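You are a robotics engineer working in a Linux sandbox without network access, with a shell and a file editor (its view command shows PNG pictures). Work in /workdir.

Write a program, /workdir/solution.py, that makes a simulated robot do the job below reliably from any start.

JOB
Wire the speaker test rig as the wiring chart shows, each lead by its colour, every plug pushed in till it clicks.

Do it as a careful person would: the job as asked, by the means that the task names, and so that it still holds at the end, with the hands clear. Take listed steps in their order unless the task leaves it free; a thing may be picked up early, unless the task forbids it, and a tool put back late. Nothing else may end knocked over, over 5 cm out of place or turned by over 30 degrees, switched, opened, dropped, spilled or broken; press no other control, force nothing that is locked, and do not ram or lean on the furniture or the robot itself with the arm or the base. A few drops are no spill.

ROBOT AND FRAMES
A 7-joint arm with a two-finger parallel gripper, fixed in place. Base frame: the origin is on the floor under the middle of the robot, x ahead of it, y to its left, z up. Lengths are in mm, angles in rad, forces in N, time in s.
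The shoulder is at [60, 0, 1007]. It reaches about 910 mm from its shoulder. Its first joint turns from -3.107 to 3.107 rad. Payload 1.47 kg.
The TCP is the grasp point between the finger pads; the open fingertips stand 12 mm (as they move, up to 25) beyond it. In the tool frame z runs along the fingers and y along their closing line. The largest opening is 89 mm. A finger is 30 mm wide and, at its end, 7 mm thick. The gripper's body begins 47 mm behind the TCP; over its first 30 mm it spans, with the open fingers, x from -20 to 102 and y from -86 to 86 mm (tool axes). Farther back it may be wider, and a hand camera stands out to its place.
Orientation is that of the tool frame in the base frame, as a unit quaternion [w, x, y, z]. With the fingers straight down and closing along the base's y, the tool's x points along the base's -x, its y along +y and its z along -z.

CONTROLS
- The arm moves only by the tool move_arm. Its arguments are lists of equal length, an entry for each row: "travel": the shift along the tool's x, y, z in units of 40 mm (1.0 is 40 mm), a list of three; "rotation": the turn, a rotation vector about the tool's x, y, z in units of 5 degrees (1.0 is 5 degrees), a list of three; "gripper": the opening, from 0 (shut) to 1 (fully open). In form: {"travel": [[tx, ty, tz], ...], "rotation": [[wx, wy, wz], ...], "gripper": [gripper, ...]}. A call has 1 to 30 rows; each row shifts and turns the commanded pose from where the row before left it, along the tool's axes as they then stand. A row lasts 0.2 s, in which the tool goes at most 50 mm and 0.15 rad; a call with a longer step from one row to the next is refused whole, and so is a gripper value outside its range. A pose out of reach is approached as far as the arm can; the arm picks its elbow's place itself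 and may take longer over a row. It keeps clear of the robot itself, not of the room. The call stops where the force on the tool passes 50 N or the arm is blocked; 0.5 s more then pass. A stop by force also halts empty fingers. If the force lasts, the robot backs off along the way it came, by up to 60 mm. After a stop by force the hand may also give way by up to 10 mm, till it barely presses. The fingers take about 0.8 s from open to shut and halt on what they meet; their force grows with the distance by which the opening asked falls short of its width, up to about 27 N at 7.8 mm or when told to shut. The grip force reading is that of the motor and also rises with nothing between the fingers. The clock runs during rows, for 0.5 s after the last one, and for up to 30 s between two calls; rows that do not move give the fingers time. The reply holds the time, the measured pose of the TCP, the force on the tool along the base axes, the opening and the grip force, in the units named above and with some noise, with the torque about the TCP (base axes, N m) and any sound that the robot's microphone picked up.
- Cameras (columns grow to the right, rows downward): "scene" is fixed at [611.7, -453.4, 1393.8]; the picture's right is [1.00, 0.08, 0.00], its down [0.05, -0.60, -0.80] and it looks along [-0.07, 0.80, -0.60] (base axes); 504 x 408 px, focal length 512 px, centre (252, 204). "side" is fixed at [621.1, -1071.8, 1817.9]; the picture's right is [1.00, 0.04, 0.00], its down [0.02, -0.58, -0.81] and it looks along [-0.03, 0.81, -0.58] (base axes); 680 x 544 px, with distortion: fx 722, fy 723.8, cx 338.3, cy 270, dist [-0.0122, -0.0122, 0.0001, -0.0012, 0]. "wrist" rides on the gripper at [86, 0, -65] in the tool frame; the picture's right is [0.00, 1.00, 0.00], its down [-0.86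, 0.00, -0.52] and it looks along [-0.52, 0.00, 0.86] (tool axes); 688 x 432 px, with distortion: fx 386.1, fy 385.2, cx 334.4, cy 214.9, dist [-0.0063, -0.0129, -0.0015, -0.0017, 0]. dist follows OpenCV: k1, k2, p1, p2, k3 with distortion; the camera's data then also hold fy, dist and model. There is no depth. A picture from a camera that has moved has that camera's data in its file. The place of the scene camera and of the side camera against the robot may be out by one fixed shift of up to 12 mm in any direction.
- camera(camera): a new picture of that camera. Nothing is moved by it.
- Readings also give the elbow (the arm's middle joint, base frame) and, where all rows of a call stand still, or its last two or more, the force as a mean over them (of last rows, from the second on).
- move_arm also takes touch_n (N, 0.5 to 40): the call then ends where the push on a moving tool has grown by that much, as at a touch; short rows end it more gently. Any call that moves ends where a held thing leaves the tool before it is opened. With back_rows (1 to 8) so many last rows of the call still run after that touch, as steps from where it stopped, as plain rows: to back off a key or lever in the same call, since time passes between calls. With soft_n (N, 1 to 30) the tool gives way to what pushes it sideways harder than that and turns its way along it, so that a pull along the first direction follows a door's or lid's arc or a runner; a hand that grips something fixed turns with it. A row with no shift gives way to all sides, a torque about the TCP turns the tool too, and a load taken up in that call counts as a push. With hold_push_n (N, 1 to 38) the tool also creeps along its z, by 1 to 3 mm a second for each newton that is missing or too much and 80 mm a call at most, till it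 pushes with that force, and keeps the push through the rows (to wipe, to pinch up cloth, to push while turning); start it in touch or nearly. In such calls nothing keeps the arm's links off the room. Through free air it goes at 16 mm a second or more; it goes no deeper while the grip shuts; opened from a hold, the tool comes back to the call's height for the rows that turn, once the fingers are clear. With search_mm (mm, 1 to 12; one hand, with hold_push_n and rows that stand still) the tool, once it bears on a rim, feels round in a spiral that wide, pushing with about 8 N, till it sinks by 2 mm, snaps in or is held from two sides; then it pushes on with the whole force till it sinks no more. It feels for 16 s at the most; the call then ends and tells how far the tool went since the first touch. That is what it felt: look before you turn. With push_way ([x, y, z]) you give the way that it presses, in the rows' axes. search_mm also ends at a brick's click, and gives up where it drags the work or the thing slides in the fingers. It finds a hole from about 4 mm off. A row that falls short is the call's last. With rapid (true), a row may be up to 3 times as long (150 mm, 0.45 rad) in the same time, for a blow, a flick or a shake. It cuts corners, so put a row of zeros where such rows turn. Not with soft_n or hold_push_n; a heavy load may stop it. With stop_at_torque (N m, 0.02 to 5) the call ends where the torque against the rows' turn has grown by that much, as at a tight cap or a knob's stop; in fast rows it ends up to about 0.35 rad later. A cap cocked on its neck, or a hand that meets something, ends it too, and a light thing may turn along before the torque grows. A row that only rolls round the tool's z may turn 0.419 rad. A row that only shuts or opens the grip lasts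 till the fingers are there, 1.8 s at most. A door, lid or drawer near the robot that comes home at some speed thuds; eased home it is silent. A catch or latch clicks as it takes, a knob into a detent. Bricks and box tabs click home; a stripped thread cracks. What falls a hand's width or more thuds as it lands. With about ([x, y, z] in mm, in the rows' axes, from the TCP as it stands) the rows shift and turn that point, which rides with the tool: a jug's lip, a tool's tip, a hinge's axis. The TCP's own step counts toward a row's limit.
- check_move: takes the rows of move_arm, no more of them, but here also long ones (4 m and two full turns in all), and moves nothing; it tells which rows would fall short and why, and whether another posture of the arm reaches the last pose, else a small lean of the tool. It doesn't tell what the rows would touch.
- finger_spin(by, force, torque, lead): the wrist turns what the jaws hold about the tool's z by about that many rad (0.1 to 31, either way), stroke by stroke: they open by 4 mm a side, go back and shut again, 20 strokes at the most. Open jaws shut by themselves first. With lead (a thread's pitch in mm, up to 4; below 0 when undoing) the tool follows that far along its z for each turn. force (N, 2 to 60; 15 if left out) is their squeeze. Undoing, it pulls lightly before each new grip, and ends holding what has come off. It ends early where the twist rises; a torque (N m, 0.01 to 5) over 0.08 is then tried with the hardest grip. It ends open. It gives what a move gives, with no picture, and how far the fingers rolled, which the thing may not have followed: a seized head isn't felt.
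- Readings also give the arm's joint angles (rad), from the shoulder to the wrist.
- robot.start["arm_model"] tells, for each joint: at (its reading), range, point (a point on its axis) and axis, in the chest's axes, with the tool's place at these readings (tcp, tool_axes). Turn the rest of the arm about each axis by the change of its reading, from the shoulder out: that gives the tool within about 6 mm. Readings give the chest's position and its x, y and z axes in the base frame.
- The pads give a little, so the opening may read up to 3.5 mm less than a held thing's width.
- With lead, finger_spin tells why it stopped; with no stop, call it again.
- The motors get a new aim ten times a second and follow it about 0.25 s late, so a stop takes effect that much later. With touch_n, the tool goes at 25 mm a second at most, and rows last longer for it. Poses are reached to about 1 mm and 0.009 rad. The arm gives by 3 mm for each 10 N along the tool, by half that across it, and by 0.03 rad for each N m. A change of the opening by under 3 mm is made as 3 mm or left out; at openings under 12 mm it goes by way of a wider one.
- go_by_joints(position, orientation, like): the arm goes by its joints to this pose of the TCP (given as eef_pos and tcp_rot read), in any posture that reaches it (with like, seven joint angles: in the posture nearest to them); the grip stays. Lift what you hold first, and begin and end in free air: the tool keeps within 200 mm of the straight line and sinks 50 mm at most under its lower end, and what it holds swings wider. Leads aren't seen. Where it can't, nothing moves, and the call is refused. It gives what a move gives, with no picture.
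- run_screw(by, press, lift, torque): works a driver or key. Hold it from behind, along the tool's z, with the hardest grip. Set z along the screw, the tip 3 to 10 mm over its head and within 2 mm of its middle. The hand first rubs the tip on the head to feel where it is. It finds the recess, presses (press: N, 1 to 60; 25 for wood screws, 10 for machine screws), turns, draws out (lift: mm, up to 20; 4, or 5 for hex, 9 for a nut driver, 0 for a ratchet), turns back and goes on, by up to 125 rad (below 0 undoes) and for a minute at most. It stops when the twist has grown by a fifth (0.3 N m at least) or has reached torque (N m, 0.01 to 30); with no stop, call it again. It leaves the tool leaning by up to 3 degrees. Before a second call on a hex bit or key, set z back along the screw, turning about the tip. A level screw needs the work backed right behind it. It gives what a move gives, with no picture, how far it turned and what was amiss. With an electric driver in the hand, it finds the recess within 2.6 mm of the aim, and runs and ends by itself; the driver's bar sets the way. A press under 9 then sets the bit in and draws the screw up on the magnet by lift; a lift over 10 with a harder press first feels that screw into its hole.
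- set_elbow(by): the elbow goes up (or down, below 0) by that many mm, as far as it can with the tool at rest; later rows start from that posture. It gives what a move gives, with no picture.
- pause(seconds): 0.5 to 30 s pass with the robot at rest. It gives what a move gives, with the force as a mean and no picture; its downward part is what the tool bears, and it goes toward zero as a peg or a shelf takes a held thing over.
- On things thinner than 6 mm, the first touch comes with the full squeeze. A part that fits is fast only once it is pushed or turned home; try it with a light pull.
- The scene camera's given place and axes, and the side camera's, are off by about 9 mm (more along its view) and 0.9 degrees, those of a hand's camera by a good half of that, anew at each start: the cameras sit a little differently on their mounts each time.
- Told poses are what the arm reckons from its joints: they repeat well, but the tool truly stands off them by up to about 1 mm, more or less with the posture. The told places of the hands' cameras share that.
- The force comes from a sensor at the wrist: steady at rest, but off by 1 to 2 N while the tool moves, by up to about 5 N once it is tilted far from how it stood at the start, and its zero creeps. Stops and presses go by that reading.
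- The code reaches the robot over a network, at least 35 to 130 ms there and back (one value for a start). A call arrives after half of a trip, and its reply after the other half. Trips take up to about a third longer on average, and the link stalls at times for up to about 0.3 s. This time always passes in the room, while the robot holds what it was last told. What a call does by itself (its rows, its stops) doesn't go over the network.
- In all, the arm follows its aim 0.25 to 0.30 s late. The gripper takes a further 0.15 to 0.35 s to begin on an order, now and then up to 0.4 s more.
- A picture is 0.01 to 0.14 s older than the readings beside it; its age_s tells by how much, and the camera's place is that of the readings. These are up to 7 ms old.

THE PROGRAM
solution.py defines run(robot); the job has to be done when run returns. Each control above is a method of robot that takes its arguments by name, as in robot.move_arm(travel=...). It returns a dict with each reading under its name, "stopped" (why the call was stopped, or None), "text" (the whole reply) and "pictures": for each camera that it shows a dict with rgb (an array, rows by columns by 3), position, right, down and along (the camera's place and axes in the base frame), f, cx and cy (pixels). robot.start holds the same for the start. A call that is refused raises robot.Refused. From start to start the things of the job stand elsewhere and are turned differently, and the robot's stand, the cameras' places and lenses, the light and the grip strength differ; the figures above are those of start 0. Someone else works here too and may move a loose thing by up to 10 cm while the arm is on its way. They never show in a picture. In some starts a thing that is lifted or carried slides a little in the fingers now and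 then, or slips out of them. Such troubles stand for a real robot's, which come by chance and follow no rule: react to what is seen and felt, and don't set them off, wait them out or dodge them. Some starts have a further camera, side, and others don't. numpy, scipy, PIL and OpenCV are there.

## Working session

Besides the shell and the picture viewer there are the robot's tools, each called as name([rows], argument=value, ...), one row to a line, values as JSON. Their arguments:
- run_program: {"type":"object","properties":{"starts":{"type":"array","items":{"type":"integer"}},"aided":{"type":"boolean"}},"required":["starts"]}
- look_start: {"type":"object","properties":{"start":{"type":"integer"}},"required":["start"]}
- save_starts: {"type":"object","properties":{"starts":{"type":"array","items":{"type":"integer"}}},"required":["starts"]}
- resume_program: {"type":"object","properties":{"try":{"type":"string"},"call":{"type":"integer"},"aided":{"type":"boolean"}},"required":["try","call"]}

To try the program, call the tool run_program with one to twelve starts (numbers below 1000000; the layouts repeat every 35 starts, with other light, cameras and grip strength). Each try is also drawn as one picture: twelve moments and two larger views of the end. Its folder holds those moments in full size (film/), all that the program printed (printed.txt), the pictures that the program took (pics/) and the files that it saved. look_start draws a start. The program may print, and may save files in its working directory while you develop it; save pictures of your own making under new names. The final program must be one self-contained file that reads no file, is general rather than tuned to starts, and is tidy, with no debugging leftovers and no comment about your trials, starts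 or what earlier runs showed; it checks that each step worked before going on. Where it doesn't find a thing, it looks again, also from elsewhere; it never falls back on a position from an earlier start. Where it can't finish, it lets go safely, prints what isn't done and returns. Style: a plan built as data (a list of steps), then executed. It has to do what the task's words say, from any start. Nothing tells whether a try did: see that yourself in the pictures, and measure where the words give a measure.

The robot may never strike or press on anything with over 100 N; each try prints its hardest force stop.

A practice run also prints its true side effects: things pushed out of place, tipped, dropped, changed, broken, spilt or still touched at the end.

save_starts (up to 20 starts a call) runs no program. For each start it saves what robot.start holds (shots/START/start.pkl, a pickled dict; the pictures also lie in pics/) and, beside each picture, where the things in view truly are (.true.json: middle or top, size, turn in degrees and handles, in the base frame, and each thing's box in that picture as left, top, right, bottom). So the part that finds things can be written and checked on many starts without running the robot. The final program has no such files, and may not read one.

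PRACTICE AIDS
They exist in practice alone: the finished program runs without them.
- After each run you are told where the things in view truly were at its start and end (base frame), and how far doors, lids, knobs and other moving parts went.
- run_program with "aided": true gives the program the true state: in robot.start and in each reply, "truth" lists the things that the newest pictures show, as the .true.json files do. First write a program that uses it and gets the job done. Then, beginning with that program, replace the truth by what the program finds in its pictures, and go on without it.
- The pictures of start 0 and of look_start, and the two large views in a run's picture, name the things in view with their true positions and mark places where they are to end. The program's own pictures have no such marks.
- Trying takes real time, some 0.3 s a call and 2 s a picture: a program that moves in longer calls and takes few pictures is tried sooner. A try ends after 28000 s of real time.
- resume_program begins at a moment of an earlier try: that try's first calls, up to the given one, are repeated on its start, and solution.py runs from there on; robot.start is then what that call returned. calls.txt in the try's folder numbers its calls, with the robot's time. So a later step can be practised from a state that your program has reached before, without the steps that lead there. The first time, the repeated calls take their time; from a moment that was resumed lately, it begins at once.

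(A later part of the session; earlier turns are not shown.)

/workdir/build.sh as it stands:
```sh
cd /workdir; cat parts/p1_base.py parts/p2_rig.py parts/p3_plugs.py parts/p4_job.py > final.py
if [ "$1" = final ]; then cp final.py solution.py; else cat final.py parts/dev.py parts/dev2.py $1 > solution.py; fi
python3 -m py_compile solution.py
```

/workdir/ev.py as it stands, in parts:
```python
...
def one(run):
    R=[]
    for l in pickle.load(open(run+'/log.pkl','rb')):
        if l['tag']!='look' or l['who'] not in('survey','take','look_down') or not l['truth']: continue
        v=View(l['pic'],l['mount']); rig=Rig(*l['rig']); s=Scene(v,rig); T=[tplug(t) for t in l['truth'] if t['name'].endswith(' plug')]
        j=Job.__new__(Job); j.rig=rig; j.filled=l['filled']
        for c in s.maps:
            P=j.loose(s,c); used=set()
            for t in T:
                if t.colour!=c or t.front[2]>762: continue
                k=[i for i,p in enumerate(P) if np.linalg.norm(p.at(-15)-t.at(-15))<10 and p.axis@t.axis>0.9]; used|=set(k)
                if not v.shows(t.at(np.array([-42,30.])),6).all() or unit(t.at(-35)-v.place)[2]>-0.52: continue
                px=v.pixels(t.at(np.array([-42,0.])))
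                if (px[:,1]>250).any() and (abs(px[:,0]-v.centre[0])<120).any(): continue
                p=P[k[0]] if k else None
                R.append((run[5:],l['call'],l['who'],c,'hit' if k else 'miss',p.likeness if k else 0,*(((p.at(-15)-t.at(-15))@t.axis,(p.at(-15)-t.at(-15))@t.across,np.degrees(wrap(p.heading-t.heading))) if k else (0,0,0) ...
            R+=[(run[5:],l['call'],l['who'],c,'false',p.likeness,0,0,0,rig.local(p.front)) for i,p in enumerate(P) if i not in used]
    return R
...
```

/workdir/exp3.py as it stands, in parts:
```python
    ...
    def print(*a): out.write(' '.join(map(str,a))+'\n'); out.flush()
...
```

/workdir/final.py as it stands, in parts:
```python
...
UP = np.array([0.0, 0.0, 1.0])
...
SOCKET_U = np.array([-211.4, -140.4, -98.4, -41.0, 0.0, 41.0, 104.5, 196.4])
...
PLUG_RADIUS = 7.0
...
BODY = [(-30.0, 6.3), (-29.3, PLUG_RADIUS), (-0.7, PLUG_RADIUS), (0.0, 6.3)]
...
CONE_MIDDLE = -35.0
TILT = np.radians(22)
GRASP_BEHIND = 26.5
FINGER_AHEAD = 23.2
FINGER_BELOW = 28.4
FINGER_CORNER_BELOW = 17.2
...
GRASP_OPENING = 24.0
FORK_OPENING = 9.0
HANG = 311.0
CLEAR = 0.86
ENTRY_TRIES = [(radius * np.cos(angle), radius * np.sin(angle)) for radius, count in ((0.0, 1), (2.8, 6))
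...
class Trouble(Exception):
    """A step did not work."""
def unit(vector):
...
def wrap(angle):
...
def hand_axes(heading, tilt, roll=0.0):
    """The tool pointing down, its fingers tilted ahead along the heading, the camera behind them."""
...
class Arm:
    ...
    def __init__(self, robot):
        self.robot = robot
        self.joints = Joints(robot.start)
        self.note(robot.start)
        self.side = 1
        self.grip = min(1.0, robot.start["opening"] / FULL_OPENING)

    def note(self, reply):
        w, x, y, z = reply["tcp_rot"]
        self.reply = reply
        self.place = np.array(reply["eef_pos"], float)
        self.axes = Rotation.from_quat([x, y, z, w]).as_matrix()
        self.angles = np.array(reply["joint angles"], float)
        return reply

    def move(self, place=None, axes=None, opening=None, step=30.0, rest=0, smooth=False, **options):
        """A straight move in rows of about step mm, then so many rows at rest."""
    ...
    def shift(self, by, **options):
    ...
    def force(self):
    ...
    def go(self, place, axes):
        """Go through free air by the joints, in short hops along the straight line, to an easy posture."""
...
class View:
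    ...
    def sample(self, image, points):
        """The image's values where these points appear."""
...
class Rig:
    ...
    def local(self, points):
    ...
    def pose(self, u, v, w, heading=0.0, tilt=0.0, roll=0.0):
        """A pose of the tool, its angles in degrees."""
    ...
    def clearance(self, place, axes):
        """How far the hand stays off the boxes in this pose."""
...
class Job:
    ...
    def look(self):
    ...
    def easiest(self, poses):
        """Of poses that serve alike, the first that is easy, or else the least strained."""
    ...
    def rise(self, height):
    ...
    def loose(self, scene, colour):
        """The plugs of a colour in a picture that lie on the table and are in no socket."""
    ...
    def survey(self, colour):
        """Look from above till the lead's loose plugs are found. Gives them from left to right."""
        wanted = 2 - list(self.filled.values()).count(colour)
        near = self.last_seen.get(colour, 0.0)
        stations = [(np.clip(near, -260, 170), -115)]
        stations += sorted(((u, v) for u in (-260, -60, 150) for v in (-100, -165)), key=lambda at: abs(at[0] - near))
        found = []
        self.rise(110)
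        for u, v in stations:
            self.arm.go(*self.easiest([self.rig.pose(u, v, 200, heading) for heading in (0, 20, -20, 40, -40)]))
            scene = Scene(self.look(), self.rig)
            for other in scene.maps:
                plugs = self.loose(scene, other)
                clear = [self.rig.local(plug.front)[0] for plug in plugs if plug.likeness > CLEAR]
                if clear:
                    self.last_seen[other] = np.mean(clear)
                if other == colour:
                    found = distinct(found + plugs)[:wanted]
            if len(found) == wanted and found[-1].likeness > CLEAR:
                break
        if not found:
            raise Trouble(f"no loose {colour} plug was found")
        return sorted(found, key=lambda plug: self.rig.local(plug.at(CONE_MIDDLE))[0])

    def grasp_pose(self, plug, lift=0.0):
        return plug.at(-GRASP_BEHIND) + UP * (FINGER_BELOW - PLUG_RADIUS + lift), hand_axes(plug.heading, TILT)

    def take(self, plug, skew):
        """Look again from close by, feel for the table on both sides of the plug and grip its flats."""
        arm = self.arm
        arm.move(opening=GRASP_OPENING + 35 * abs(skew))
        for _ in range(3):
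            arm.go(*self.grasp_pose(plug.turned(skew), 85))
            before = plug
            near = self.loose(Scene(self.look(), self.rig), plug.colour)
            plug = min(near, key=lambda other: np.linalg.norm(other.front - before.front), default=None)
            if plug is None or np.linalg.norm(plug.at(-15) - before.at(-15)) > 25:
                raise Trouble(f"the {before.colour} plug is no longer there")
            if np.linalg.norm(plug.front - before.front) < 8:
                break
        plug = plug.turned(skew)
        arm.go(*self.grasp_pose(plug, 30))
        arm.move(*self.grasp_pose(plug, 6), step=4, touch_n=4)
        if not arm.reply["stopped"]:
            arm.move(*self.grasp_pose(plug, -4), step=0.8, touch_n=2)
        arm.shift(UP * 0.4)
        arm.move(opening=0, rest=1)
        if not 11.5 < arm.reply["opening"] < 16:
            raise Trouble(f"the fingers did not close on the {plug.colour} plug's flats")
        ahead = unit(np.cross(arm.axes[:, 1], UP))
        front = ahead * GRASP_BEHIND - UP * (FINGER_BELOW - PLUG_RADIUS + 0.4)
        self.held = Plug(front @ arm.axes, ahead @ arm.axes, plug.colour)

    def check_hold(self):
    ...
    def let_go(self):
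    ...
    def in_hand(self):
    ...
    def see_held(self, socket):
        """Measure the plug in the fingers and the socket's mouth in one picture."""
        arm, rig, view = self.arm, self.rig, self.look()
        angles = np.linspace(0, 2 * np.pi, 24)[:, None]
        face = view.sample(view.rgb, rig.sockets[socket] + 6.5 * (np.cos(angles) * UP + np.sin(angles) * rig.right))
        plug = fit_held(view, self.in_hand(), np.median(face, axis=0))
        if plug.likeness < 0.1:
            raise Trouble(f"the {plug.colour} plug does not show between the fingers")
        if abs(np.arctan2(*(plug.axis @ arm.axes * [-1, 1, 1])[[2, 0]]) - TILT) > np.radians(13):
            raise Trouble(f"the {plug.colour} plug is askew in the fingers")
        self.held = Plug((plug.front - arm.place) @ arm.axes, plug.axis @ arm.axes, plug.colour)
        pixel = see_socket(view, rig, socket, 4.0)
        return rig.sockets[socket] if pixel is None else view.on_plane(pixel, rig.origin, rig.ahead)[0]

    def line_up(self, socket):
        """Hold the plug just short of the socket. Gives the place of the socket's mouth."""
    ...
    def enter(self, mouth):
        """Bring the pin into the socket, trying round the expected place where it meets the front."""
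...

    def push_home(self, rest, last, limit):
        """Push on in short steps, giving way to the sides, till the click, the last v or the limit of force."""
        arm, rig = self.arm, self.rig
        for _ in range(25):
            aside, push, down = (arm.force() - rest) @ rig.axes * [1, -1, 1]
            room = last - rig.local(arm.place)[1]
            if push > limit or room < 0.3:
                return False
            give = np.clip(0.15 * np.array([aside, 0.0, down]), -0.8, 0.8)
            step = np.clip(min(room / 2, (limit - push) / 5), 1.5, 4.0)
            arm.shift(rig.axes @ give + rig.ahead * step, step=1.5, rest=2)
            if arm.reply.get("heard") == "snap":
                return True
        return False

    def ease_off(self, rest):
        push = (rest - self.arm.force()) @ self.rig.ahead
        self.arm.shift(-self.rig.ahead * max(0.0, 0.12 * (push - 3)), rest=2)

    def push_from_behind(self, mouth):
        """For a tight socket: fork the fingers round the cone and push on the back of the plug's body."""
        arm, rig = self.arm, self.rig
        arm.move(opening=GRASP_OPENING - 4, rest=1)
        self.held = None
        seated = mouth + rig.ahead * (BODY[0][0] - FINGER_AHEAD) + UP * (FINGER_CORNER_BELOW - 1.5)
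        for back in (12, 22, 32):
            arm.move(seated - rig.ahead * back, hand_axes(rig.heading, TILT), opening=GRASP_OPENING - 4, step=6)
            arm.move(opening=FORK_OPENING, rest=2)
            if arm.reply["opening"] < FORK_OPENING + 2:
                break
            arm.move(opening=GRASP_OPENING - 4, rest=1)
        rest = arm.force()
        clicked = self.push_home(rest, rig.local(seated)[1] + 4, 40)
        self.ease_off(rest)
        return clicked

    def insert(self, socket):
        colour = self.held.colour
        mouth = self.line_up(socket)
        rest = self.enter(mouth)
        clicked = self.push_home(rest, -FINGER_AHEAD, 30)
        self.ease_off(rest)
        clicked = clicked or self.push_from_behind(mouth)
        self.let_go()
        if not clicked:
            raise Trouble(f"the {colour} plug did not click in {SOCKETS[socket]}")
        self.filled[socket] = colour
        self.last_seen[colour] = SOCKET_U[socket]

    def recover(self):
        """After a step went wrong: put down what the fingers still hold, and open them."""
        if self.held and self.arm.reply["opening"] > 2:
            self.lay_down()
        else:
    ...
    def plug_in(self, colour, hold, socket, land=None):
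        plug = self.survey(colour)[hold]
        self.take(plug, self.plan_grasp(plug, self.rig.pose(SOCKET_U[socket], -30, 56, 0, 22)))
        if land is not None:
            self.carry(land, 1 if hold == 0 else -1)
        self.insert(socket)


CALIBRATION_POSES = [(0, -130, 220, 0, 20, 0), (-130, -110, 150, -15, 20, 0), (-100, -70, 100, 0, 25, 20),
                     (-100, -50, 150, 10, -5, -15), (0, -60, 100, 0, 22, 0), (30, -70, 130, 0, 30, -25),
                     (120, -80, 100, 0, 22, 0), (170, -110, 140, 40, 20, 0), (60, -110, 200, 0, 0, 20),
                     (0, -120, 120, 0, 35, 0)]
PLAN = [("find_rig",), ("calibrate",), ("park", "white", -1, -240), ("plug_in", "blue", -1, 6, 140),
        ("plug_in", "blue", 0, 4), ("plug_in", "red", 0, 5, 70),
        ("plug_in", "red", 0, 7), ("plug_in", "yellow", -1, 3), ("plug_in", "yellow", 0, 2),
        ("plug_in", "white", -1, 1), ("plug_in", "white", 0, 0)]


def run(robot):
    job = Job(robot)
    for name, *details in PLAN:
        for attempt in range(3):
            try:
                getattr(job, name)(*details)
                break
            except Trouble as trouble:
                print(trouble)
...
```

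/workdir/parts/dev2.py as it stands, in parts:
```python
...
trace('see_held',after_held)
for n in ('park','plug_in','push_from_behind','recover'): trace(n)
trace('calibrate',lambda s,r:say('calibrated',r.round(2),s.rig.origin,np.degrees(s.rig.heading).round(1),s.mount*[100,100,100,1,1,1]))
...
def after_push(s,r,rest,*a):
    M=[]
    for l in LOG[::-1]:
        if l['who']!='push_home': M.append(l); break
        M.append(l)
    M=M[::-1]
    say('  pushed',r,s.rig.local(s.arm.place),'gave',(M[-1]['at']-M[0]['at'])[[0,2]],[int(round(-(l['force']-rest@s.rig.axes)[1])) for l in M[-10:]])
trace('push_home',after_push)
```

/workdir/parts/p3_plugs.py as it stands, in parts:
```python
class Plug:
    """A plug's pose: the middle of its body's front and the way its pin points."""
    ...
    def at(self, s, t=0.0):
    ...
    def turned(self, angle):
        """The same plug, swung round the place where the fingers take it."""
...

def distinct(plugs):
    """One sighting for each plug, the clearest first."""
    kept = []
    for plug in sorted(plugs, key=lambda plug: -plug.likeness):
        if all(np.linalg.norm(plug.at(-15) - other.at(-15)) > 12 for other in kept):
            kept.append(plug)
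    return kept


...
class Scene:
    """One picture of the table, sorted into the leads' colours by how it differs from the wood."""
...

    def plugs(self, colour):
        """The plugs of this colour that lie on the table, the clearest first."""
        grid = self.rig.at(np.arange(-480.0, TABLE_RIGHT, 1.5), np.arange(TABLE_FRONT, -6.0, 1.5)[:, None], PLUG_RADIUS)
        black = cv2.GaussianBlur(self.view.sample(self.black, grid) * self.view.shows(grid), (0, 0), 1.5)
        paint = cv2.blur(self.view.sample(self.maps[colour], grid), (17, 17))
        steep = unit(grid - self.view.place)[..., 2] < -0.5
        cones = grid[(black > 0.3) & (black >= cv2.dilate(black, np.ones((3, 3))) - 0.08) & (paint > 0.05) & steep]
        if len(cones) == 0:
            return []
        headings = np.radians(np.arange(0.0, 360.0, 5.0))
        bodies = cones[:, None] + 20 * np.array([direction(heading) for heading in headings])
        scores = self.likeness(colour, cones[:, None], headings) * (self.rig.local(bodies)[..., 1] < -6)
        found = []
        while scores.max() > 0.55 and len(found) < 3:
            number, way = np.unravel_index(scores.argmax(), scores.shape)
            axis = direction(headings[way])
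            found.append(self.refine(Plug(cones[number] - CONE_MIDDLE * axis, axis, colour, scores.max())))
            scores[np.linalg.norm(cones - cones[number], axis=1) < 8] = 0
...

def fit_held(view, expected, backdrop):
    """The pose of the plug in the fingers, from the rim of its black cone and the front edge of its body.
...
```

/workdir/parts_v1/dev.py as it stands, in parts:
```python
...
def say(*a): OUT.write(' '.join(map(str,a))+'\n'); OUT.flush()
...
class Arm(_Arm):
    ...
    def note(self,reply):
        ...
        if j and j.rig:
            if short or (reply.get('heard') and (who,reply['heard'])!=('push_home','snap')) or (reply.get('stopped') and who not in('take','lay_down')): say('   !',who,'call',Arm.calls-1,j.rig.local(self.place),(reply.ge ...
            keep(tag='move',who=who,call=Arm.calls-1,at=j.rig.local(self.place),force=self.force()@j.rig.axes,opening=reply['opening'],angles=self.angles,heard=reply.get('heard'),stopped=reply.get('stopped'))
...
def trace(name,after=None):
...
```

```bash
cd /workdir && cat > edit.py <<'E'
def load(n): return open('/workdir/parts/%s.py'%n).read()
def save(n,t): open('/workdir/parts/%s.py'%n,'w').write(t)
def sub(n,a,b):
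    t=load(n); assert t.count(a)==1,(t.count(a),a); save(n,t.replace(a,b))
def rep(name,new,n='p4_job'):
    j=load(n); a=j.index('    def %s('%name)
    b=min([k for k in (j.find('\n    def ',a+5),j.find('\n\n\n',a)+1) if k>0]+[len(j)])
    save(n,j[:a]+(new.strip('\n')+'\n'+j[b:] if new.strip() else j[b+1:]))
E
python3 - <<'E'
import sys; sys.path.insert(0,'/workdir')
from edit import *
sub('p1_base','CLEAR = 0.86','CLEAR = 0.75')
sub('p1_base','''        self.note(robot.start)
        self.side = 1
''','''        self.side, self.clicks = 1, 0
        self.note(robot.start)
''')
sub('p1_base','''        self.reply = reply
''','''        self.reply = reply
        self.clicks += "snap" in reply.get("heard", "")
''')
sub('p3_plugs','''def distinct(plugs):''','''def gripped(colour):
    """A plug as the fingers take it from the table, in the tool's frame."""
    axes = hand_axes(0.0, TILT)
    return Plug(np.array([GRASP_BEHIND, 0.0, PLUG_RADIUS - FINGER_BELOW - 0.4]) @ axes, axes[0], colour)


def distinct(plugs):''')
sub('p4_job','''        ahead = unit(np.cross(arm.axes[:, 1], UP))
        front = ahead * GRASP_BEHIND - UP * (FINGER_BELOW - PLUG_RADIUS + 0.4)
        self.held = Plug(front @ arm.axes, ahead @ arm.axes, plug.colour)
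''','''        self.held = gripped(plug.colour)
''')
sub('p4_job','''            if np.linalg.norm(plug.front - before.front) < 8:''','''            if np.linalg.norm(plug.front - before.front) < 8 and abs(wrap(plug.heading - before.heading)) < 0.12:''')
sub('p4_job','''        plug = fit_held(view, self.in_hand(), np.median(face, axis=0))
''','''        self.held = gripped(self.held.colour)
        plug = fit_held(view, self.in_hand(), np.median(face, axis=0))
''')
rep('push_home','''
    def push_home(self, rest, last, limit):
        """Push on in short steps, giving way to the sides, till the click, the last v or the limit of force."""
        arm, rig, clicks = self.arm, self.rig, self.arm.clicks
        for _ in range(30):
            aside, push, down = (arm.force() - rest) @ rig.axes * [1, -1, 1]
            room = last - rig.local(arm.place)[1]
            if arm.clicks > clicks or push > limit or room < 0.3:
                break
            give = np.clip(0.15 * np.array([aside, 0.0, down]), -0.8, 0.8)
            step = np.clip(min(room / 2, (limit + 10 - push) / 5), 1.5, 4.0)
            arm.shift(rig.axes @ give + rig.ahead * step, step=2.0, rest=2)
        reached = rig.local(arm.place)[1]
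        arm.shift(-rig.ahead * max(0.0, 0.12 * (push - 3)), rest=2)
        return arm.clicks > clicks, reached
''')
rep('ease_off','')
rep('push_from_behind','''
    def push_from_behind(self, mouth):
        """Fork the fingers round the cone and push on the back of the body. Gives how far the plug still sticks out."""
        arm, rig = self.arm, self.rig
        seated = mouth + rig.ahead * (BODY[0][0] - FINGER_AHEAD) + UP * (FINGER_CORNER_BELOW - 0.5)
        for back in (12, 22, 32):
            arm.move(opening=GRASP_OPENING - 4, rest=1)
            arm.move(seated - rig.ahead * back, hand_axes(rig.heading, TILT), step=6)
            arm.move(opening=FORK_OPENING, rest=2)
            if arm.reply["opening"] < FORK_OPENING + 2:
                break
        end = rig.local(seated)[1]
        clicked, reached = self.push_home(arm.force(), end + 5, 42)
        if not clicked and reached > end + 4:
            raise Trouble("the plug is not in its socket")
        return 0.0 if clicked else max(0.0, end - reached)

    def push_by_flats(self, mouth, out):
        """Grip a plug that sticks out so far anew, which sets it straight, and push again."""
        arm, rig = self.arm, self.rig
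        arm.move(opening=GRASP_OPENING - 4, rest=1)
        arm.move(mouth - rig.ahead * (out + GRASP_BEHIND + 2) + UP * (FINGER_BELOW - PLUG_RADIUS), step=6, rest=2)
        rest = arm.force()
        arm.move(opening=0, rest=2)
        return self.push_home(rest, -FINGER_AHEAD, 30)[0]

    def press_in(self, mouth):
        """Get a plug home that sits part of the way in a tight socket."""
        for _ in range(3):
            out = self.push_from_behind(mouth)
            if out == 0 or self.push_by_flats(mouth, out):
                return
        raise Trouble("the plug did not click")
''')
rep('insert','''
    def insert(self, socket):
        colour = self.held.colour
        mouth = self.line_up(socket)
        clicked, _ = self.push_home(self.enter(mouth), -FINGER_AHEAD, 30)
        self.held = None
        if not clicked:
            self.press_in(mouth)
        self.let_go()
        self.filled[socket] = colour
        self.last_seen[colour] = SOCKET_U[socket]
''')
sub('dev2',"say('  pushed',r,","say('  pushed',r[0],")
sub('dev2',"for n in ('park','plug_in','push_from_behind','recover'): trace(n)","for n in ('park','plug_in','push_from_behind','push_by_flats','recover'): trace(n)")
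E
sh build.sh
```

```text
(no output)
```

run_program(starts=[1,2,3,6,7,11,12,13], aided=true)

```text
start 1: the program ran to its end; ended at 499 s after 347 calls; force stops 0; side effects: none; picture: runs/018_start1/film.png
truly, at the start (base frame, mm): white lead middle [557.0, 36.0, 743.0]; white plug middle [627.0, 100.0, 747.0], turned -64.0 degrees; white plug middle [651.0, 51.0, 747.0], turned -64.0 degrees; yellow lead middle [423.0, 186.0, 743.0]; yellow plug middle [474.0, 267.0, 747.0], turned -49.0 degrees; yellow plug middle [509.0, 226.0, 747.0], turned -49.0 degrees; blue lead middle [607.0, -113.0, 743.0]; blue plug middle [650.0, -28.0, 747.0], turned -43.0 degrees; blue plug middle [689.0, -65.0, 747.0], turned -43.0 degrees; red lead middle [463.0, 87.0, 743.0]; red plug middle [531.0, 154.0, 747.0], turned -62.0 degrees; red plug middle [556.0, 106.0, 747.0], turned -62.0 degrees
truly, at the end (base frame, mm): white lead middle [441.0, 242.0, 757.0]; white plug middle [476.0, 330.0, 774.0], turned -45.0 degrees; white plug middle [527.0, 280.0, 774.0], turned -45.0 degrees; yellow lead middle [513.0, 165.0, 764.0]; yellow plug middle [556.0, 250.0, 774.0], turned -45.0 degrees; yellow plug middle [597.0, 209.0, 774.0], turned -45.0 degrees; blue lead middle [603.0, 81.0, 757.0]; blue plug middle [626.0, 180.0, 774.0], turned -45.0 degrees; blue plug middle [700.0, 107.0, 774.0], turned -45.0 degrees; red lead middle [651.0, 40.0, 760.0]; red plug middle [656.0, 152.0, 774.0], turned -45.0 degrees; red plug middle [765.0, 42.0, 774.0], turned -46.0 degrees; duster middle [442.0, 525.0, 759.0], its own corners [[535.0, 564.0, 741.0], [476.0, 463.0, 741.0], [366.0, 538.0, 748.0], [447.0, 601.0, 751.0]], 18% lying open; wiring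 chart middle [799.0, 395.0, 873.0], turned -40.0 degrees

start 2: the program ran to its end; ended at 517 s after 342 calls; force stops 0; side effects: none; picture: runs/018_start2/film.png
truly, at the start (base frame, mm): white lead middle [589.0, 76.0, 743.0]; white plug middle [623.0, 165.0, 747.0], turned -37.0 degrees; white plug middle [666.0, 132.0, 747.0], turned -37.0 degrees; yellow lead middle [408.0, 219.0, 743.0]; yellow plug middle [441.0, 309.0, 747.0], turned -37.0 degrees; yellow plug middle [484.0, 276.0, 747.0], turned -37.0 degrees; blue lead middle [632.0, -5.0, 743.0]; blue plug middle [671.0, 81.0, 747.0], turned -40.0 degrees; blue plug middle [712.0, 46.0, 747.0], turned -40.0 degrees; red lead middle [502.0, 193.0, 743.0]; red plug middle [565.0, 265.0, 747.0], turned -58.0 degrees; red plug middle [594.0, 219.0, 747.0], turned -58.0 degrees
truly, at the end (base frame, mm): white lead middle [440.0, 313.0, 757.0]; white plug middle [477.0, 401.0, 774.0], turned -45.0 degrees; white plug middle [526.0, 350.0, 774.0], turned -45.0 degrees; yellow lead middle [513.0, 237.0, 764.0]; yellow plug middle [557.0, 321.0, 774.0], turned -45.0 degrees; yellow plug middle [597.0, 281.0, 774.0], turned -45.0 degrees; blue lead middle [603.0, 153.0, 757.0]; blue plug middle [626.0, 251.0, 774.0], turned -45.0 degrees; blue plug middle [700.0, 178.0, 774.0], turned -45.0 degrees; red lead middle [651.0, 110.0, 760.0]; red plug middle [655.0, 222.0, 774.0], turned -45.0 degrees; red plug middle [765.0, 113.0, 774.0], turned -45.0 degrees; duster middle [442.0, 596.0, 759.0], its own corners [[535.0, 634.0, 741.0], [476.0, 534.0, 741.0], [366.0, 609.0, 748.0], [447.0, 672.0, 751.0]], 18% lying open; wiring chart middle [853.0, 524.0, 873.0], turned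 -41.0 degrees

start 3: the program ran to its end; ended at 536 s after 368 calls; force stops 0; side effects: none; picture: runs/018_start3/film.png
truly, at the start (base frame, mm): white lead middle [530.0, -5.0, 743.0]; white plug middle [577.0, 77.0, 747.0], turned -47.0 degrees; white plug middle [614.0, 38.0, 747.0], turned -47.0 degrees; yellow lead middle [378.0, 213.0, 743.0]; yellow plug middle [460.0, 261.0, 747.0], turned -76.0 degrees; yellow plug middle [473.0, 209.0, 747.0], turned -76.0 degrees; blue lead middle [634.0, -45.0, 743.0]; blue plug middle [702.0, 20.0, 747.0], turned -63.0 degrees; blue plug middle [727.0, -28.0, 747.0], turned -63.0 degrees; red lead middle [522.0, 103.0, 743.0]; red plug middle [566.0, 188.0, 747.0], turned -44.0 degrees; red plug middle [605.0, 150.0, 747.0], turned -44.0 degrees; duster middle [442.0, 525.0, 759.0], its own corners [[535.0, 564.0, 741.0], [476.0, 463.0, 741.0], [366.0, 538.0, 748.0], [447.0, 601.0, 751.0]], 18% lying open
truly, at the end (base frame, mm): white lead middle [441.0, 242.0, 757.0]; white plug middle [476.0, 330.0, 774.0], turned -45.0 degrees; white plug middle [527.0, 280.0, 774.0], turned -45.0 degrees; yellow lead middle [513.0, 166.0, 764.0]; yellow plug middle [557.0, 251.0, 774.0], turned -45.0 degrees; yellow plug middle [597.0, 210.0, 774.0], turned -45.0 degrees; blue lead middle [603.0, 82.0, 757.0]; blue plug middle [627.0, 181.0, 774.0], turned -45.0 degrees; blue plug middle [700.0, 107.0, 774.0], turned -45.0 degrees; red lead middle [651.0, 40.0, 760.0]; red plug middle [654.0, 151.0, 774.0], turned -45.0 degrees; red plug middle [765.0, 42.0, 774.0], turned -45.0 degrees; duster middle [442.0, 525.0, 759.0], its own corners [[535.0, 564.0, 741.0], [476.0, 463.0, 741.0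], [366.0, 538.0, 748.0], [447.0, 601.0, 751.0]], 18% lying open; wiring chart middle [780.0, 347.0, 873.0], turned -42.0 degrees

start 6: the program ran to its end; ended at 474 s after 328 calls; force stops 0; side effects: none; picture: runs/018_start6/film.png
truly, at the start (base frame, mm): white lead middle [563.0, 38.0, 743.0]; white plug middle [620.0, 114.0, 747.0], turned -53.0 degrees; white plug middle [652.0, 71.0, 747.0], turned -53.0 degrees; yellow lead middle [488.0, 167.0, 743.0]; yellow plug middle [499.0, 262.0, 747.0], turned -23.0 degrees; yellow plug middle [548.0, 240.0, 747.0], turned -23.0 degrees; blue lead middle [619.0, -29.0, 743.0]; blue plug middle [704.0, 13.0, 747.0], turned -80.0 degrees; blue plug middle [714.0, -40.0, 747.0], turned -80.0 degrees; red lead middle [536.0, 125.0, 745.0]; red plug middle [581.0, 206.0, 747.0], turned -45.0 degrees; red plug middle [622.0, 170.0, 747.0], turned -47.0 degrees
truly, at the end (base frame, mm): white lead middle [476.0, 278.0, 757.0]; white plug middle [512.0, 366.0, 774.0], turned -45.0 degrees; white plug middle [562.0, 316.0, 774.0], turned -45.0 degrees; yellow lead middle [549.0, 201.0, 765.0]; yellow plug middle [592.0, 286.0, 774.0], turned -45.0 degrees; yellow plug middle [633.0, 245.0, 774.0], turned -45.0 degrees; blue lead middle [638.0, 118.0, 757.0]; blue plug middle [662.0, 216.0, 774.0], turned -45.0 degrees; blue plug middle [735.0, 142.0, 774.0], turned -45.0 degrees; red lead middle [687.0, 75.0, 760.0]; red plug middle [690.0, 186.0, 774.0], turned -45.0 degrees; red plug middle [801.0, 77.0, 774.0], turned -45.0 degrees; duster middle [477.0, 561.0, 759.0], its own corners [[571.0, 599.0, 741.0], [511.0, 499.0, 741.0], [402.0, 573.0, 748.0], [482.0, 636.0, 751.0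]], 18% lying open; wiring chart middle [854.0, 387.0, 873.0], turned -33.0 degrees

start 7: the program ran to its end; ended at 485 s after 327 calls; force stops 0; side effects: none; picture: runs/018_start7/film.png
truly, at the start (base frame, mm): white lead middle [594.0, 115.0, 743.0]; white plug middle [636.0, 201.0, 747.0], turned -42.0 degrees; white plug middle [676.0, 164.0, 747.0], turned -42.0 degrees; yellow lead middle [428.0, 237.0, 745.0]; yellow plug middle [455.0, 328.0, 747.0], turned -32.0 degrees; yellow plug middle [501.0, 300.0, 747.0], turned -34.0 degrees; blue lead middle [693.0, -6.0, 743.0]; blue plug middle [704.0, 88.0, 747.0], turned -23.0 degrees; blue plug middle [754.0, 67.0, 747.0], turned -23.0 degrees; red lead middle [495.0, 213.0, 743.0]; red plug middle [570.0, 270.0, 747.0], turned -70.0 degrees; red plug middle [589.0, 219.0, 747.0], turned -69.0 degrees
truly, at the end (base frame, mm): white lead middle [475.0, 348.0, 757.0]; white plug middle [512.0, 436.0, 774.0], turned -45.0 degrees; white plug middle [562.0, 386.0, 774.0], turned -45.0 degrees; yellow lead middle [548.0, 271.0, 764.0]; yellow plug middle [591.0, 356.0, 774.0], turned -45.0 degrees; yellow plug middle [632.0, 315.0, 774.0], turned -45.0 degrees; blue lead middle [638.0, 188.0, 757.0]; blue plug middle [662.0, 287.0, 774.0], turned -45.0 degrees; blue plug middle [736.0, 213.0, 774.0], turned -45.0 degrees; red lead middle [686.0, 145.0, 760.0]; red plug middle [690.0, 257.0, 774.0], turned -45.0 degrees; red plug middle [800.0, 147.0, 774.0], turned -45.0 degrees; duster middle [477.0, 631.0, 759.0], its own corners [[571.0, 670.0, 741.0], [511.0, 570.0, 741.0], [402.0, 644.0, 748.0], [482.0, 707.0, 751.0]], 18% lying open; wiring chart middle [918.0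, 556.0, 873.0], turned -41.0 degrees

start 11: the program ran to its end; ended at 552 s after 378 calls; force stops 0; side effects: none; picture: runs/018_start11/film.png
truly, at the start (base frame, mm): white lead middle [437.0, 108.0, 743.0]; white plug middle [492.0, 186.0, 747.0], turned -52.0 degrees; white plug middle [525.0, 143.0, 747.0], turned -52.0 degrees; yellow lead middle [288.0, 325.0, 743.0]; yellow plug middle [364.0, 381.0, 747.0], turned -70.0 degrees; yellow plug middle [383.0, 330.0, 747.0], turned -70.0 degrees; blue lead middle [488.0, -9.0, 742.0]; blue plug middle [520.0, 79.0, 747.0], turned -36.0 degrees; blue plug middle [563.0, 47.0, 747.0], turned -36.0 degrees; red lead middle [353.0, 178.0, 743.0]; red plug middle [417.0, 249.0, 747.0], turned -59.0 degrees; red plug middle [445.0, 202.0, 747.0], turned -59.0 degrees
truly, at the end (base frame, mm): white lead middle [336.0, 348.0, 757.0]; white plug middle [370.0, 436.0, 774.0], turned -45.0 degrees; white plug middle [421.0, 386.0, 774.0], turned -45.0 degrees; yellow lead middle [406.0, 272.0, 764.0]; yellow plug middle [451.0, 357.0, 774.0], turned -45.0 degrees; yellow plug middle [490.0, 315.0, 774.0], turned -45.0 degrees; blue lead middle [497.0, 188.0, 757.0]; blue plug middle [520.0, 287.0, 774.0], turned -45.0 degrees; blue plug middle [594.0, 213.0, 774.0], turned -45.0 degrees; red lead middle [545.0, 146.0, 760.0]; red plug middle [549.0, 257.0, 774.0], turned -45.0 degrees; red plug middle [659.0, 147.0, 774.0], turned -45.0 degrees; duster middle [336.0, 631.0, 759.0], its own corners [[429.0, 670.0, 741.0], [370.0, 570.0, 741.0], [260.0, 644.0, 748.0], [341.0, 707.0, 751.0]], 18% lying open; wiring chart middle [672.0, 535.0, 873.0], turned -40.0 degrees

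start 12: the program ran to its end; ended at 486 s after 323 calls; force stops 0; side effects: none; picture: runs/018_start12/film.png
truly, at the start (base frame, mm): white lead middle [544.0, 123.0, 743.0]; white plug middle [591.0, 206.0, 747.0], turned -46.0 degrees; white plug middle [629.0, 167.0, 747.0], turned -46.0 degrees; yellow lead middle [395.0, 285.0, 743.0]; yellow plug middle [449.0, 363.0, 747.0], turned -51.0 degrees; yellow plug middle [483.0, 321.0, 747.0], turned -51.0 degrees; blue lead middle [645.0, 45.0, 743.0]; blue plug middle [686.0, 130.0, 747.0], turned -42.0 degrees; blue plug middle [726.0, 93.0, 747.0], turned -42.0 degrees; red lead middle [492.0, 246.0, 743.0]; red plug middle [539.0, 329.0, 747.0], turned -46.0 degrees; red plug middle [576.0, 290.0, 747.0], turned -46.0 degrees
truly, at the end (base frame, mm): white lead middle [441.0, 383.0, 757.0]; white plug middle [476.0, 471.0, 774.0], turned -45.0 degrees; white plug middle [527.0, 422.0, 774.0], turned -45.0 degrees; yellow lead middle [513.0, 307.0, 764.0]; yellow plug middle [557.0, 392.0, 774.0], turned -45.0 degrees; yellow plug middle [597.0, 351.0, 774.0], turned -45.0 degrees; blue lead middle [603.0, 223.0, 757.0]; blue plug middle [626.0, 322.0, 774.0], turned -45.0 degrees; blue plug middle [700.0, 249.0, 774.0], turned -45.0 degrees; red lead middle [652.0, 181.0, 760.0]; red plug middle [655.0, 293.0, 774.0], turned -45.0 degrees; red plug middle [765.0, 183.0, 774.0], turned -45.0 degrees; duster middle [442.0, 667.0, 759.0], its own corners [[535.0, 705.0, 741.0], [476.0, 605.0, 741.0], [366.0, 679.0, 748.0], [447.0, 743.0, 751.0]], 18% lying open; wiring chart middle [859.0, 589.0, 873.0], turned -26.0 degrees

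start 13: the program ran to its end; ended at 580 s after 400 calls; force stops 0; side effects: none; picture: runs/018_start13/film.png
truly, at the start (base frame, mm): white lead middle [551.0, 33.0, 746.0]; white plug middle [608.0, 104.0, 747.0], turned -53.0 degrees; white plug middle [636.0, 76.0, 747.0], turned -49.0 degrees; yellow lead middle [406.0, 170.0, 743.0]; yellow plug middle [420.0, 264.0, 747.0], turned -25.0 degrees; yellow plug middle [469.0, 241.0, 747.0], turned -25.0 degrees; blue lead middle [634.0, -87.0, 743.0]; blue plug middle [656.0, 5.0, 747.0], turned -30.0 degrees; blue plug middle [703.0, -22.0, 747.0], turned -30.0 degrees; red lead middle [488.0, 68.0, 744.0]; red plug middle [523.0, 159.0, 747.0], turned -37.0 degrees; red plug middle [563.0, 122.0, 747.0], turned -36.0 degrees
truly, at the end (base frame, mm): white lead middle [440.0, 243.0, 757.0]; white plug middle [477.0, 330.0, 774.0], turned -45.0 degrees; white plug middle [527.0, 280.0, 774.0], turned -45.0 degrees; yellow lead middle [513.0, 166.0, 764.0]; yellow plug middle [557.0, 251.0, 774.0], turned -45.0 degrees; yellow plug middle [596.0, 209.0, 774.0], turned -45.0 degrees; blue lead middle [602.0, 82.0, 757.0]; blue plug middle [626.0, 181.0, 774.0], turned -45.0 degrees; blue plug middle [700.0, 107.0, 774.0], turned -45.0 degrees; red lead middle [651.0, 40.0, 761.0]; red plug middle [656.0, 152.0, 774.0], turned -45.0 degrees; red plug middle [765.0, 42.0, 774.0], turned -46.0 degrees; duster middle [442.0, 525.0, 759.0], its own corners [[535.0, 564.0, 741.0], [476.0, 463.0, 741.0], [366.0, 538.0, 748.0], [447.0, 601.0, 751.0]], 18% lying open; wiring chart middle [858.0, 422.0, 873.0], turned -46.0 degrees
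the fingers did not close on the blue plug's flats
the fingers did not close on the red plug's flats
```

```bash
cd /workdir; cat > sm.sh <<'E'
for d in /workdir/runs/$1*; do echo "== ${d##*_} filled $(tail -n 30 $d/log.txt | grep 'end;' | grep -o ':' | wc -l)"; grep -E '!|TROUBLE in (take|survey|see_held|push)|False|behind|flats |recover' $d/log.txt | cut -c1-${2:-140} | head -${3:-14}; grep 'took' $d/log.txt | tr -d '[]' | awk '$5>30.6{print "   high",$0}'; done
E
sh sm.sh 018; grep -B4 -A7 'TROUBLE in take' runs/018_start13/log.txt | grep -v 'held\|pushed\|in plug_in' | cut -c1-150
```

```text
== start1 filled 8
   high   took at  30.  -84.1  31.5 14.0 27.8 side 1 skew 0
== start11 filled 8
   high   took at  30.3 -88.8  32.1 13.6 28.4 side 1 skew 0
== start12 filled 8
== start13 filled 8
  TROUBLE in take the fingers did not close on the blue plug's flats
recover call 115 t 169.9
  TROUBLE in take the fingers did not close on the red plug's flats
recover call 167 t 238.6
  pushed False [ 40.  -22.9  55.8] gave [-0.4 -1.3] [7, 6, 10, 16, 20, 26, 19, 19, 19, 15]
push_from_behind [659.7 154.5 773.2] call 210 t 309.2
   high   took at   35.6 -102.7   31.7 14.0 28.0 side 1 skew 0
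== start2 filled 8
== start3 filled 8
== start6 filled 8
   ! enter call 90 [104.8 -45.9  56.8] stopped in row 21: the force on the tool changed by as much   
== start7 filled 8
plug_in blue 0 4 call 103 t 155.6
  found (40,-89,7 h23 p0)1.00 | true (38,-89,7 h24 p-0)
  TROUBLE in take the fingers did not close on the blue plug's flats
recover call 115 t 169.9
plug_in blue 0 4 call 117 t 172.5
  found (19,-83,7 h38 p0)0.91 | true (17,-83,7 h40 p-0)
  took at [  35.6 -102.7   31.7] 14.0 28.0 side 1 skew 0
plug_in red 0 5 70 call 150 t 217.6
  found (-29,-96,7 h77 p0)0.89 (-21,-45,7 h77 p0)0.99 | true (-29,-94,7 h76 p-0) (-21,-43,7 h76 p-0)
  TROUBLE in take the fingers did not close on the red plug's flats
recover call 167 t 238.6
plug_in red 0 5 70 call 169 t 241.9
  found (-35,-95,7 h77 p0)0.99 (-20,-45,7 h76 p0)0.80 | true (-36,-94,7 h76 p-0) (-21,-43,7 h76 p-0)
  took at [ -10.7 -100.6   29.3] 14.0 27.5 side 1 skew 0
```

```bash
cd /workdir && python3 - <<'E'
import pickle,numpy as np
np.set_printoptions(suppress=True,precision=1,linewidth=200)
L=pickle.load(open('runs/018_start13/log.pkl','rb'))
print([(l['call'],l['who']) for l in L if l['tag']=='look' and 40<l['call']<200])
for l in L:
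    if l['tag']=='move' and (110<l['call']<117 or 162<l['call']<169): print(l['call'],l['who'],l['at'],l['force'],l['opening'],(l['stopped'] or '')[:20])
C=[l['call'] for l in L if l['tag']=='look' and 40<l['call']<185 and l['who']=='take']
open('tmp/c','w').write(' '.join(map(str,C)))
E
python3 looks.py 018_start13 $(cat tmp/c)
```

```text
[(41, 'survey'), (44, 'take'), (68, 'survey'), (71, 'take'), (88, 'see_held'), (106, 'survey'), (110, 'take'), (121, 'survey'), (125, 'take'), (134, 'see_held'), (136, 'see_held'), (153, 'survey'), (155, 'survey'), (157, 'survey'), (163, 'take'), (174, 'survey'), (179, 'take'), (196, 'see_held')]
111 go [  49.5 -112.7   58.3] [0.  0.1 0.3] 23.6 
112 take [  51.3 -113.6   34.4] [ 0.2 -0.1  0.3] 23.6 
113 take [  51.3 -113.6   33.7] [0.4 0.2 0.4] 23.6 stopped in row 4: th
114 take [  51.3 -113.6   33.7] [ 0.1 -0.   0.3] 23.6 
115 take [  51.9 -113.4   34.7] [0.4 0.2 1.9] 0.0 
116 let_go [  51.5 -114.9   34.9] [ 0.6 -0.5  3.4] 24.0 
164 go [  -3.5 -100.3   57.9] [ 0.4 -0.1  0. ] 23.6 
165 take [ -2.6 -98.3  37.2] [-0.1  1.7  2.6] 24.0 stopped in row 6: th
166 take [ -2.7 -99.4  37.9] [0.1 1.2 1.9] 24.0 
167 take [ -1.6 -97.5  39.4] [0.5 2.8 4.2] 0.0 
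168 let_go [ -1.3 -97.5  40.2] [ 0.1 -0.3  0.7] 24.0 
```

View /workdir/tmp/a.png

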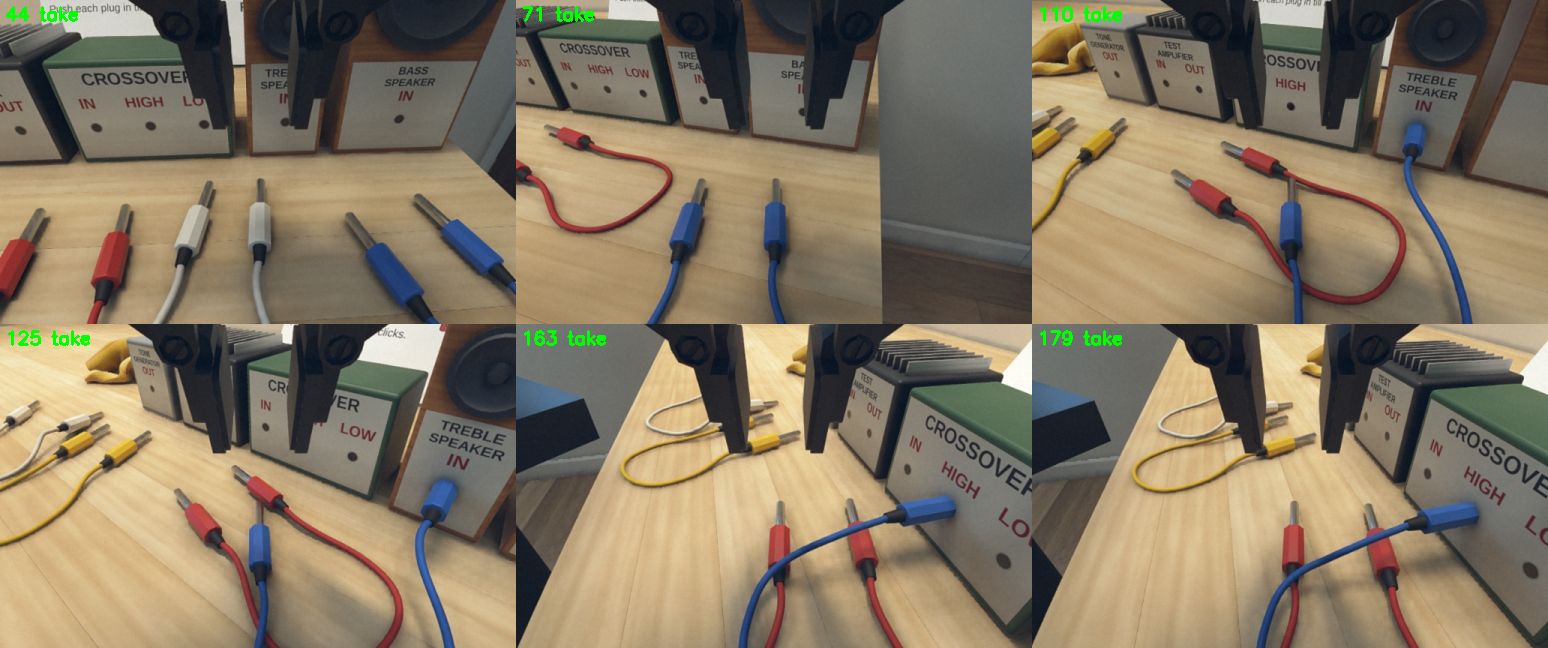

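```bash
cd /workdir && ls runs/018_start13/film | head -20; cat mont.py | head -20; python3 - <<'E'
import pickle,numpy as np
np.set_printoptions(suppress=True,precision=1,linewidth=200)
L=pickle.load(open('runs/018_start13/log.pkl','rb'))
for l in L:
    if l['tag']=='move' and (46<l['call']<58): print(l['call'],l['who'],l['at'],l['force'],l['opening'])
E
python3 looks.py 018_start13 41 68
```

```text
00_0s.png
01_24s.png
02_63s.png
03_85s.png
04_107s.png
05_138s.png
06_191s.png
07_236s.png
08_293s.png
09_363s.png
10_498s.png
11_580s.png
import sys,cv2,numpy as np
out=sys.argv[1]; cols=int(sys.argv[2]); fs=sys.argv[3:]
ims=[cv2.imread(f) for f in fs]; h=max(i.shape[0] for i in ims); w=max(i.shape[1] for i in ims)
rows=(len(ims)+cols-1)//cols; M=np.zeros((rows*h,cols*w,3),np.uint8)
for k,(i,f) in enumerate(zip(ims,fs)):
    if 'wrist' in f: i=np.ascontiguousarray(i[::-1,::-1])
    cv2.putText(i,f.split('/')[-1][:-4],(5,20),0,0.6,(0,255,0),2)
    M[k//cols*h:k//cols*h+i.shape[0],k%cols*w:k%cols*w+i.shape[1]]=i
cv2.imwrite(out,M)
47 take [ 78.1 -93.7  29.2] [0.1 0.1 0.6] 24.0
48 take [ 78.1 -93.7  29.2] [0.  0.  0.5] 24.0
49 take [ 78.2 -93.8  29.3] [0.3 0.  0.6] 14.0
50 rise [ 78.7 -94.7 100.1] [ 0.3 -0.   0. ] 14.0
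51 glide [ 77.8 -63.5 339.4] [ 0.1  0.1 -0.1] 14.0
52 go [ 79.  -63.1 339.5] [ 0.2  0.1 -0.1] 14.0
53 glide [-110.7  -50.3  324. ] [ 0.4  0.1 -0.3] 14.0
54 go [-110.7  -49.4  325. ] [ 0.1 -0.4 -0.2] 14.0
55 glide [-300.3  -43.4  315.9] [ 0.5 -0.4 -0.1] 14.0
56 go [-299.5  -42.4  317.4] [-0.  -0.3 -0.4] 14.0
57 glide [-301.3  -43.8  264. ] [ 0.3 -0.1 -0.2] 14.0
```

View /workdir/tmp/a.png

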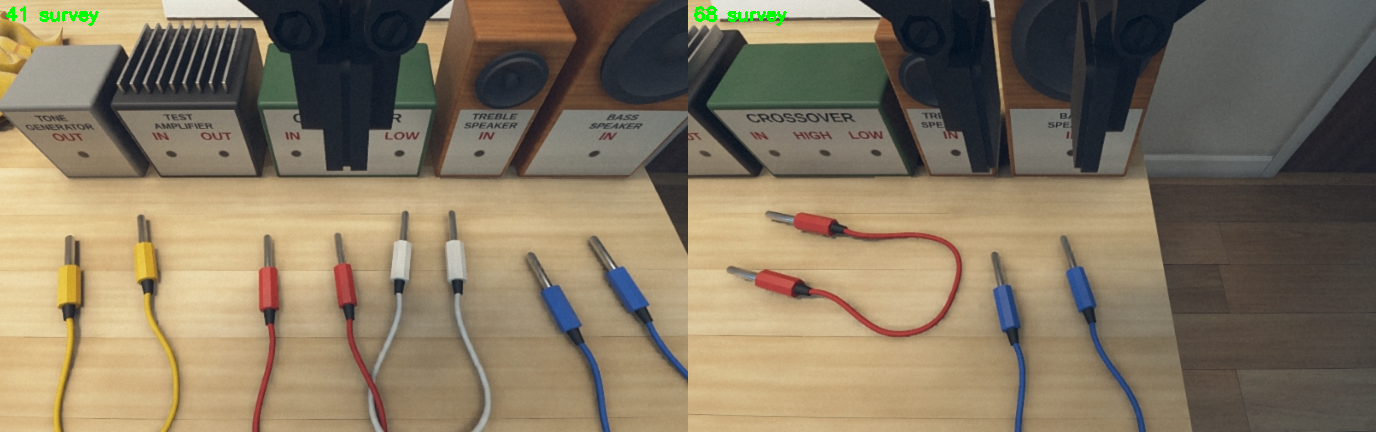

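```bash
cd /workdir && python3 - <<'E'
import sys; sys.path.insert(0,'/workdir')
from edit import *
sub('p1_base','FORK_OPENING = 9.0\n','FORK_OPENING = 9.0\nCOMB = 28.0\n')
sub('p4_job','''        return sorted(found, key=lambda plug: self.rig.local(plug.at(CONE_MIDDLE))[0])
''','''        left = sum(plug.across for plug in found)
        return sorted(found, key=lambda plug: -plug.at(CONE_MIDDLE) @ left)
''')
rep('grasp_pose','''
    def grasp_pose(self, plug, lift=0.0, ahead=0.0):
        return plug.at(ahead - GRASP_BEHIND) + UP * (FINGER_BELOW - PLUG_RADIUS + lift), hand_axes(plug.heading, TILT)

    def hover(self, plug, skew):
        """Look again from close by, till the plug lies where it was last seen."""
        for _ in range(3):
            self.arm.go(*self.grasp_pose(plug.turned(skew), 85))
            before = plug
            near = self.loose(Scene(self.look(), self.rig), plug.colour)
            plug = min(near, key=lambda other: np.linalg.norm(other.front - before.front), default=None)
            if plug is None or np.linalg.norm(plug.at(-15) - before.at(-15)) > 25 or plug.axis @ before.axis < 0.9:
                raise Trouble(f"the {before.colour} plug is no longer there")
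            if np.linalg.norm(plug.front - before.front) < 8 and plug.axis @ before.axis > 0.993:
                break
        return plug

    def feel(self, plug, ahead):
        """Lower the open fingers on both sides of the plug till they touch. Gives how far above the table that is."""
        arm = self.arm
        arm.move(*self.grasp_pose(plug, 6, ahead), step=4, touch_n=4)
        if not arm.reply["stopped"]:
            arm.move(*self.grasp_pose(plug, -4, ahead), step=0.8, touch_n=2)
        arm.shift(UP * 0.4)
        return self.rig.local(arm.place)[2] - FINGER_BELOW

    def comb(self, plug):
        """Come down at the pin and draw the fingers back along the plug, which clears the cables that cross it."""
        arm = self.arm
        for ahead in (COMB, COMB / 2):
            if self.rig.clearance(*self.grasp_pose(plug, 0, ahead)) > 2:
                arm.shift(UP * 35, step=12)
                arm.move(*self.grasp_pose(plug, 40, ahead))
                if self.feel(plug, ahead) < 3:
                    arm.shift(UP * 0.4 - plug.axis * ahead, step=2.5, rest=1, touch_n=8)
                    return
        raise Trouble(f"something lies across the {plug.colour} plug")
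''')
rep('take','''
    def take(self, plug, skew):
        """Grip the plug by its flats, with the fingertips just off the table."""
        arm = self.arm
        arm.move(opening=GRASP_OPENING + 35 * abs(skew))
        plug = self.hover(plug, skew).turned(skew)
        arm.go(*self.grasp_pose(plug, 40))
        if self.feel(plug, 0.0) > 4.3:
            self.comb(plug)
        arm.move(opening=0, rest=1)
        if not 11.5 < arm.reply["opening"] < 16:
            raise Trouble(f"the fingers did not close on the {plug.colour} plug's flats")
        self.held = gripped(plug.colour)
''')
sub('p3_plugs','''    def plugs(self, colour):''','''    def sticks_out(self, socket, colour):
        """How far a plug of this colour stands out of its seat in a socket. None where none shows in it."""
        outs, plug = np.arange(-8.0, 30.0, 0.5), Plug(self.rig.sockets[socket], self.rig.ahead)

        def share(image, along):
            return self.view.sample(image, plug.at((along - outs[:, None])[..., None], [-1.5, 0.0, 1.5])).mean(axis=(1, 2))

        fit = share(self.black, np.arange(-40.0, -29.0)) * share(self.maps[colour], np.arange(-24.0, -12.0))
        return np.average(outs, weights=np.maximum(0, fit - 0.7 * fit.max())) if fit.max() > 0.25 else None

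    def plugs(self, colour):''')
sub('p4_job','''        self.insert(socket)
''','''        self.insert(socket)

    def inspect(self, socket, colour):
        """See that a plug is home in its socket, and put that right where it isn't."""
        for aside, heading in ((0, 0), (-45, -15), (45, 15)):
            self.rise(110)
            self.arm.go(*self.easiest([self.rig.pose(SOCKET_U[socket] + aside, -75, 190, heading + more, 0)
                                       for more in (0, 15, -15, 30)]))
            out = Scene(self.look(), self.rig).sticks_out(socket, colour)
            if out is not None:
                break
        else:
            self.filled.pop(socket, None)
            return self.plug_in(colour, 0, socket)
        if out > 3:
            self.arm.go(*self.rig.pose(SOCKET_U[socket], -65 - out, 100, 0, 22))
            self.press_in(self.rig.sockets[socket])
            self.let_go()
        self.filled[socket] = colour
        return out
''')
sub('p4_job','''("plug_in", "white", 0, 0)]
''','''("plug_in", "white", 0, 0)]
PLAN += [("inspect", socket, colour) for socket, colour in enumerate("white white yellow yellow blue red blue red".split())]
''')
sub('p4_job',"range(3):\n            try:","range(5):\n            try:")
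sub('dev2',"'push_by_flats','recover'): trace(n)","'push_by_flats','recover'): trace(n)\ntrace('comb',lambda s,r,p:say('  ! combed',s.rig.local(s.arm.place),s.arm.force()))\ntrace('inspect',lambda s,r,k,c:say('inspect',k,c,r and round(r,1)))")
sub('dev',"who not in('take','lay_down')","who not in('feel','lay_down')")
E
sed -i "s/'survey','take','look_down'/'survey','take','hover'/" ev.py; sh build.sh
```

```text
(no output)
```

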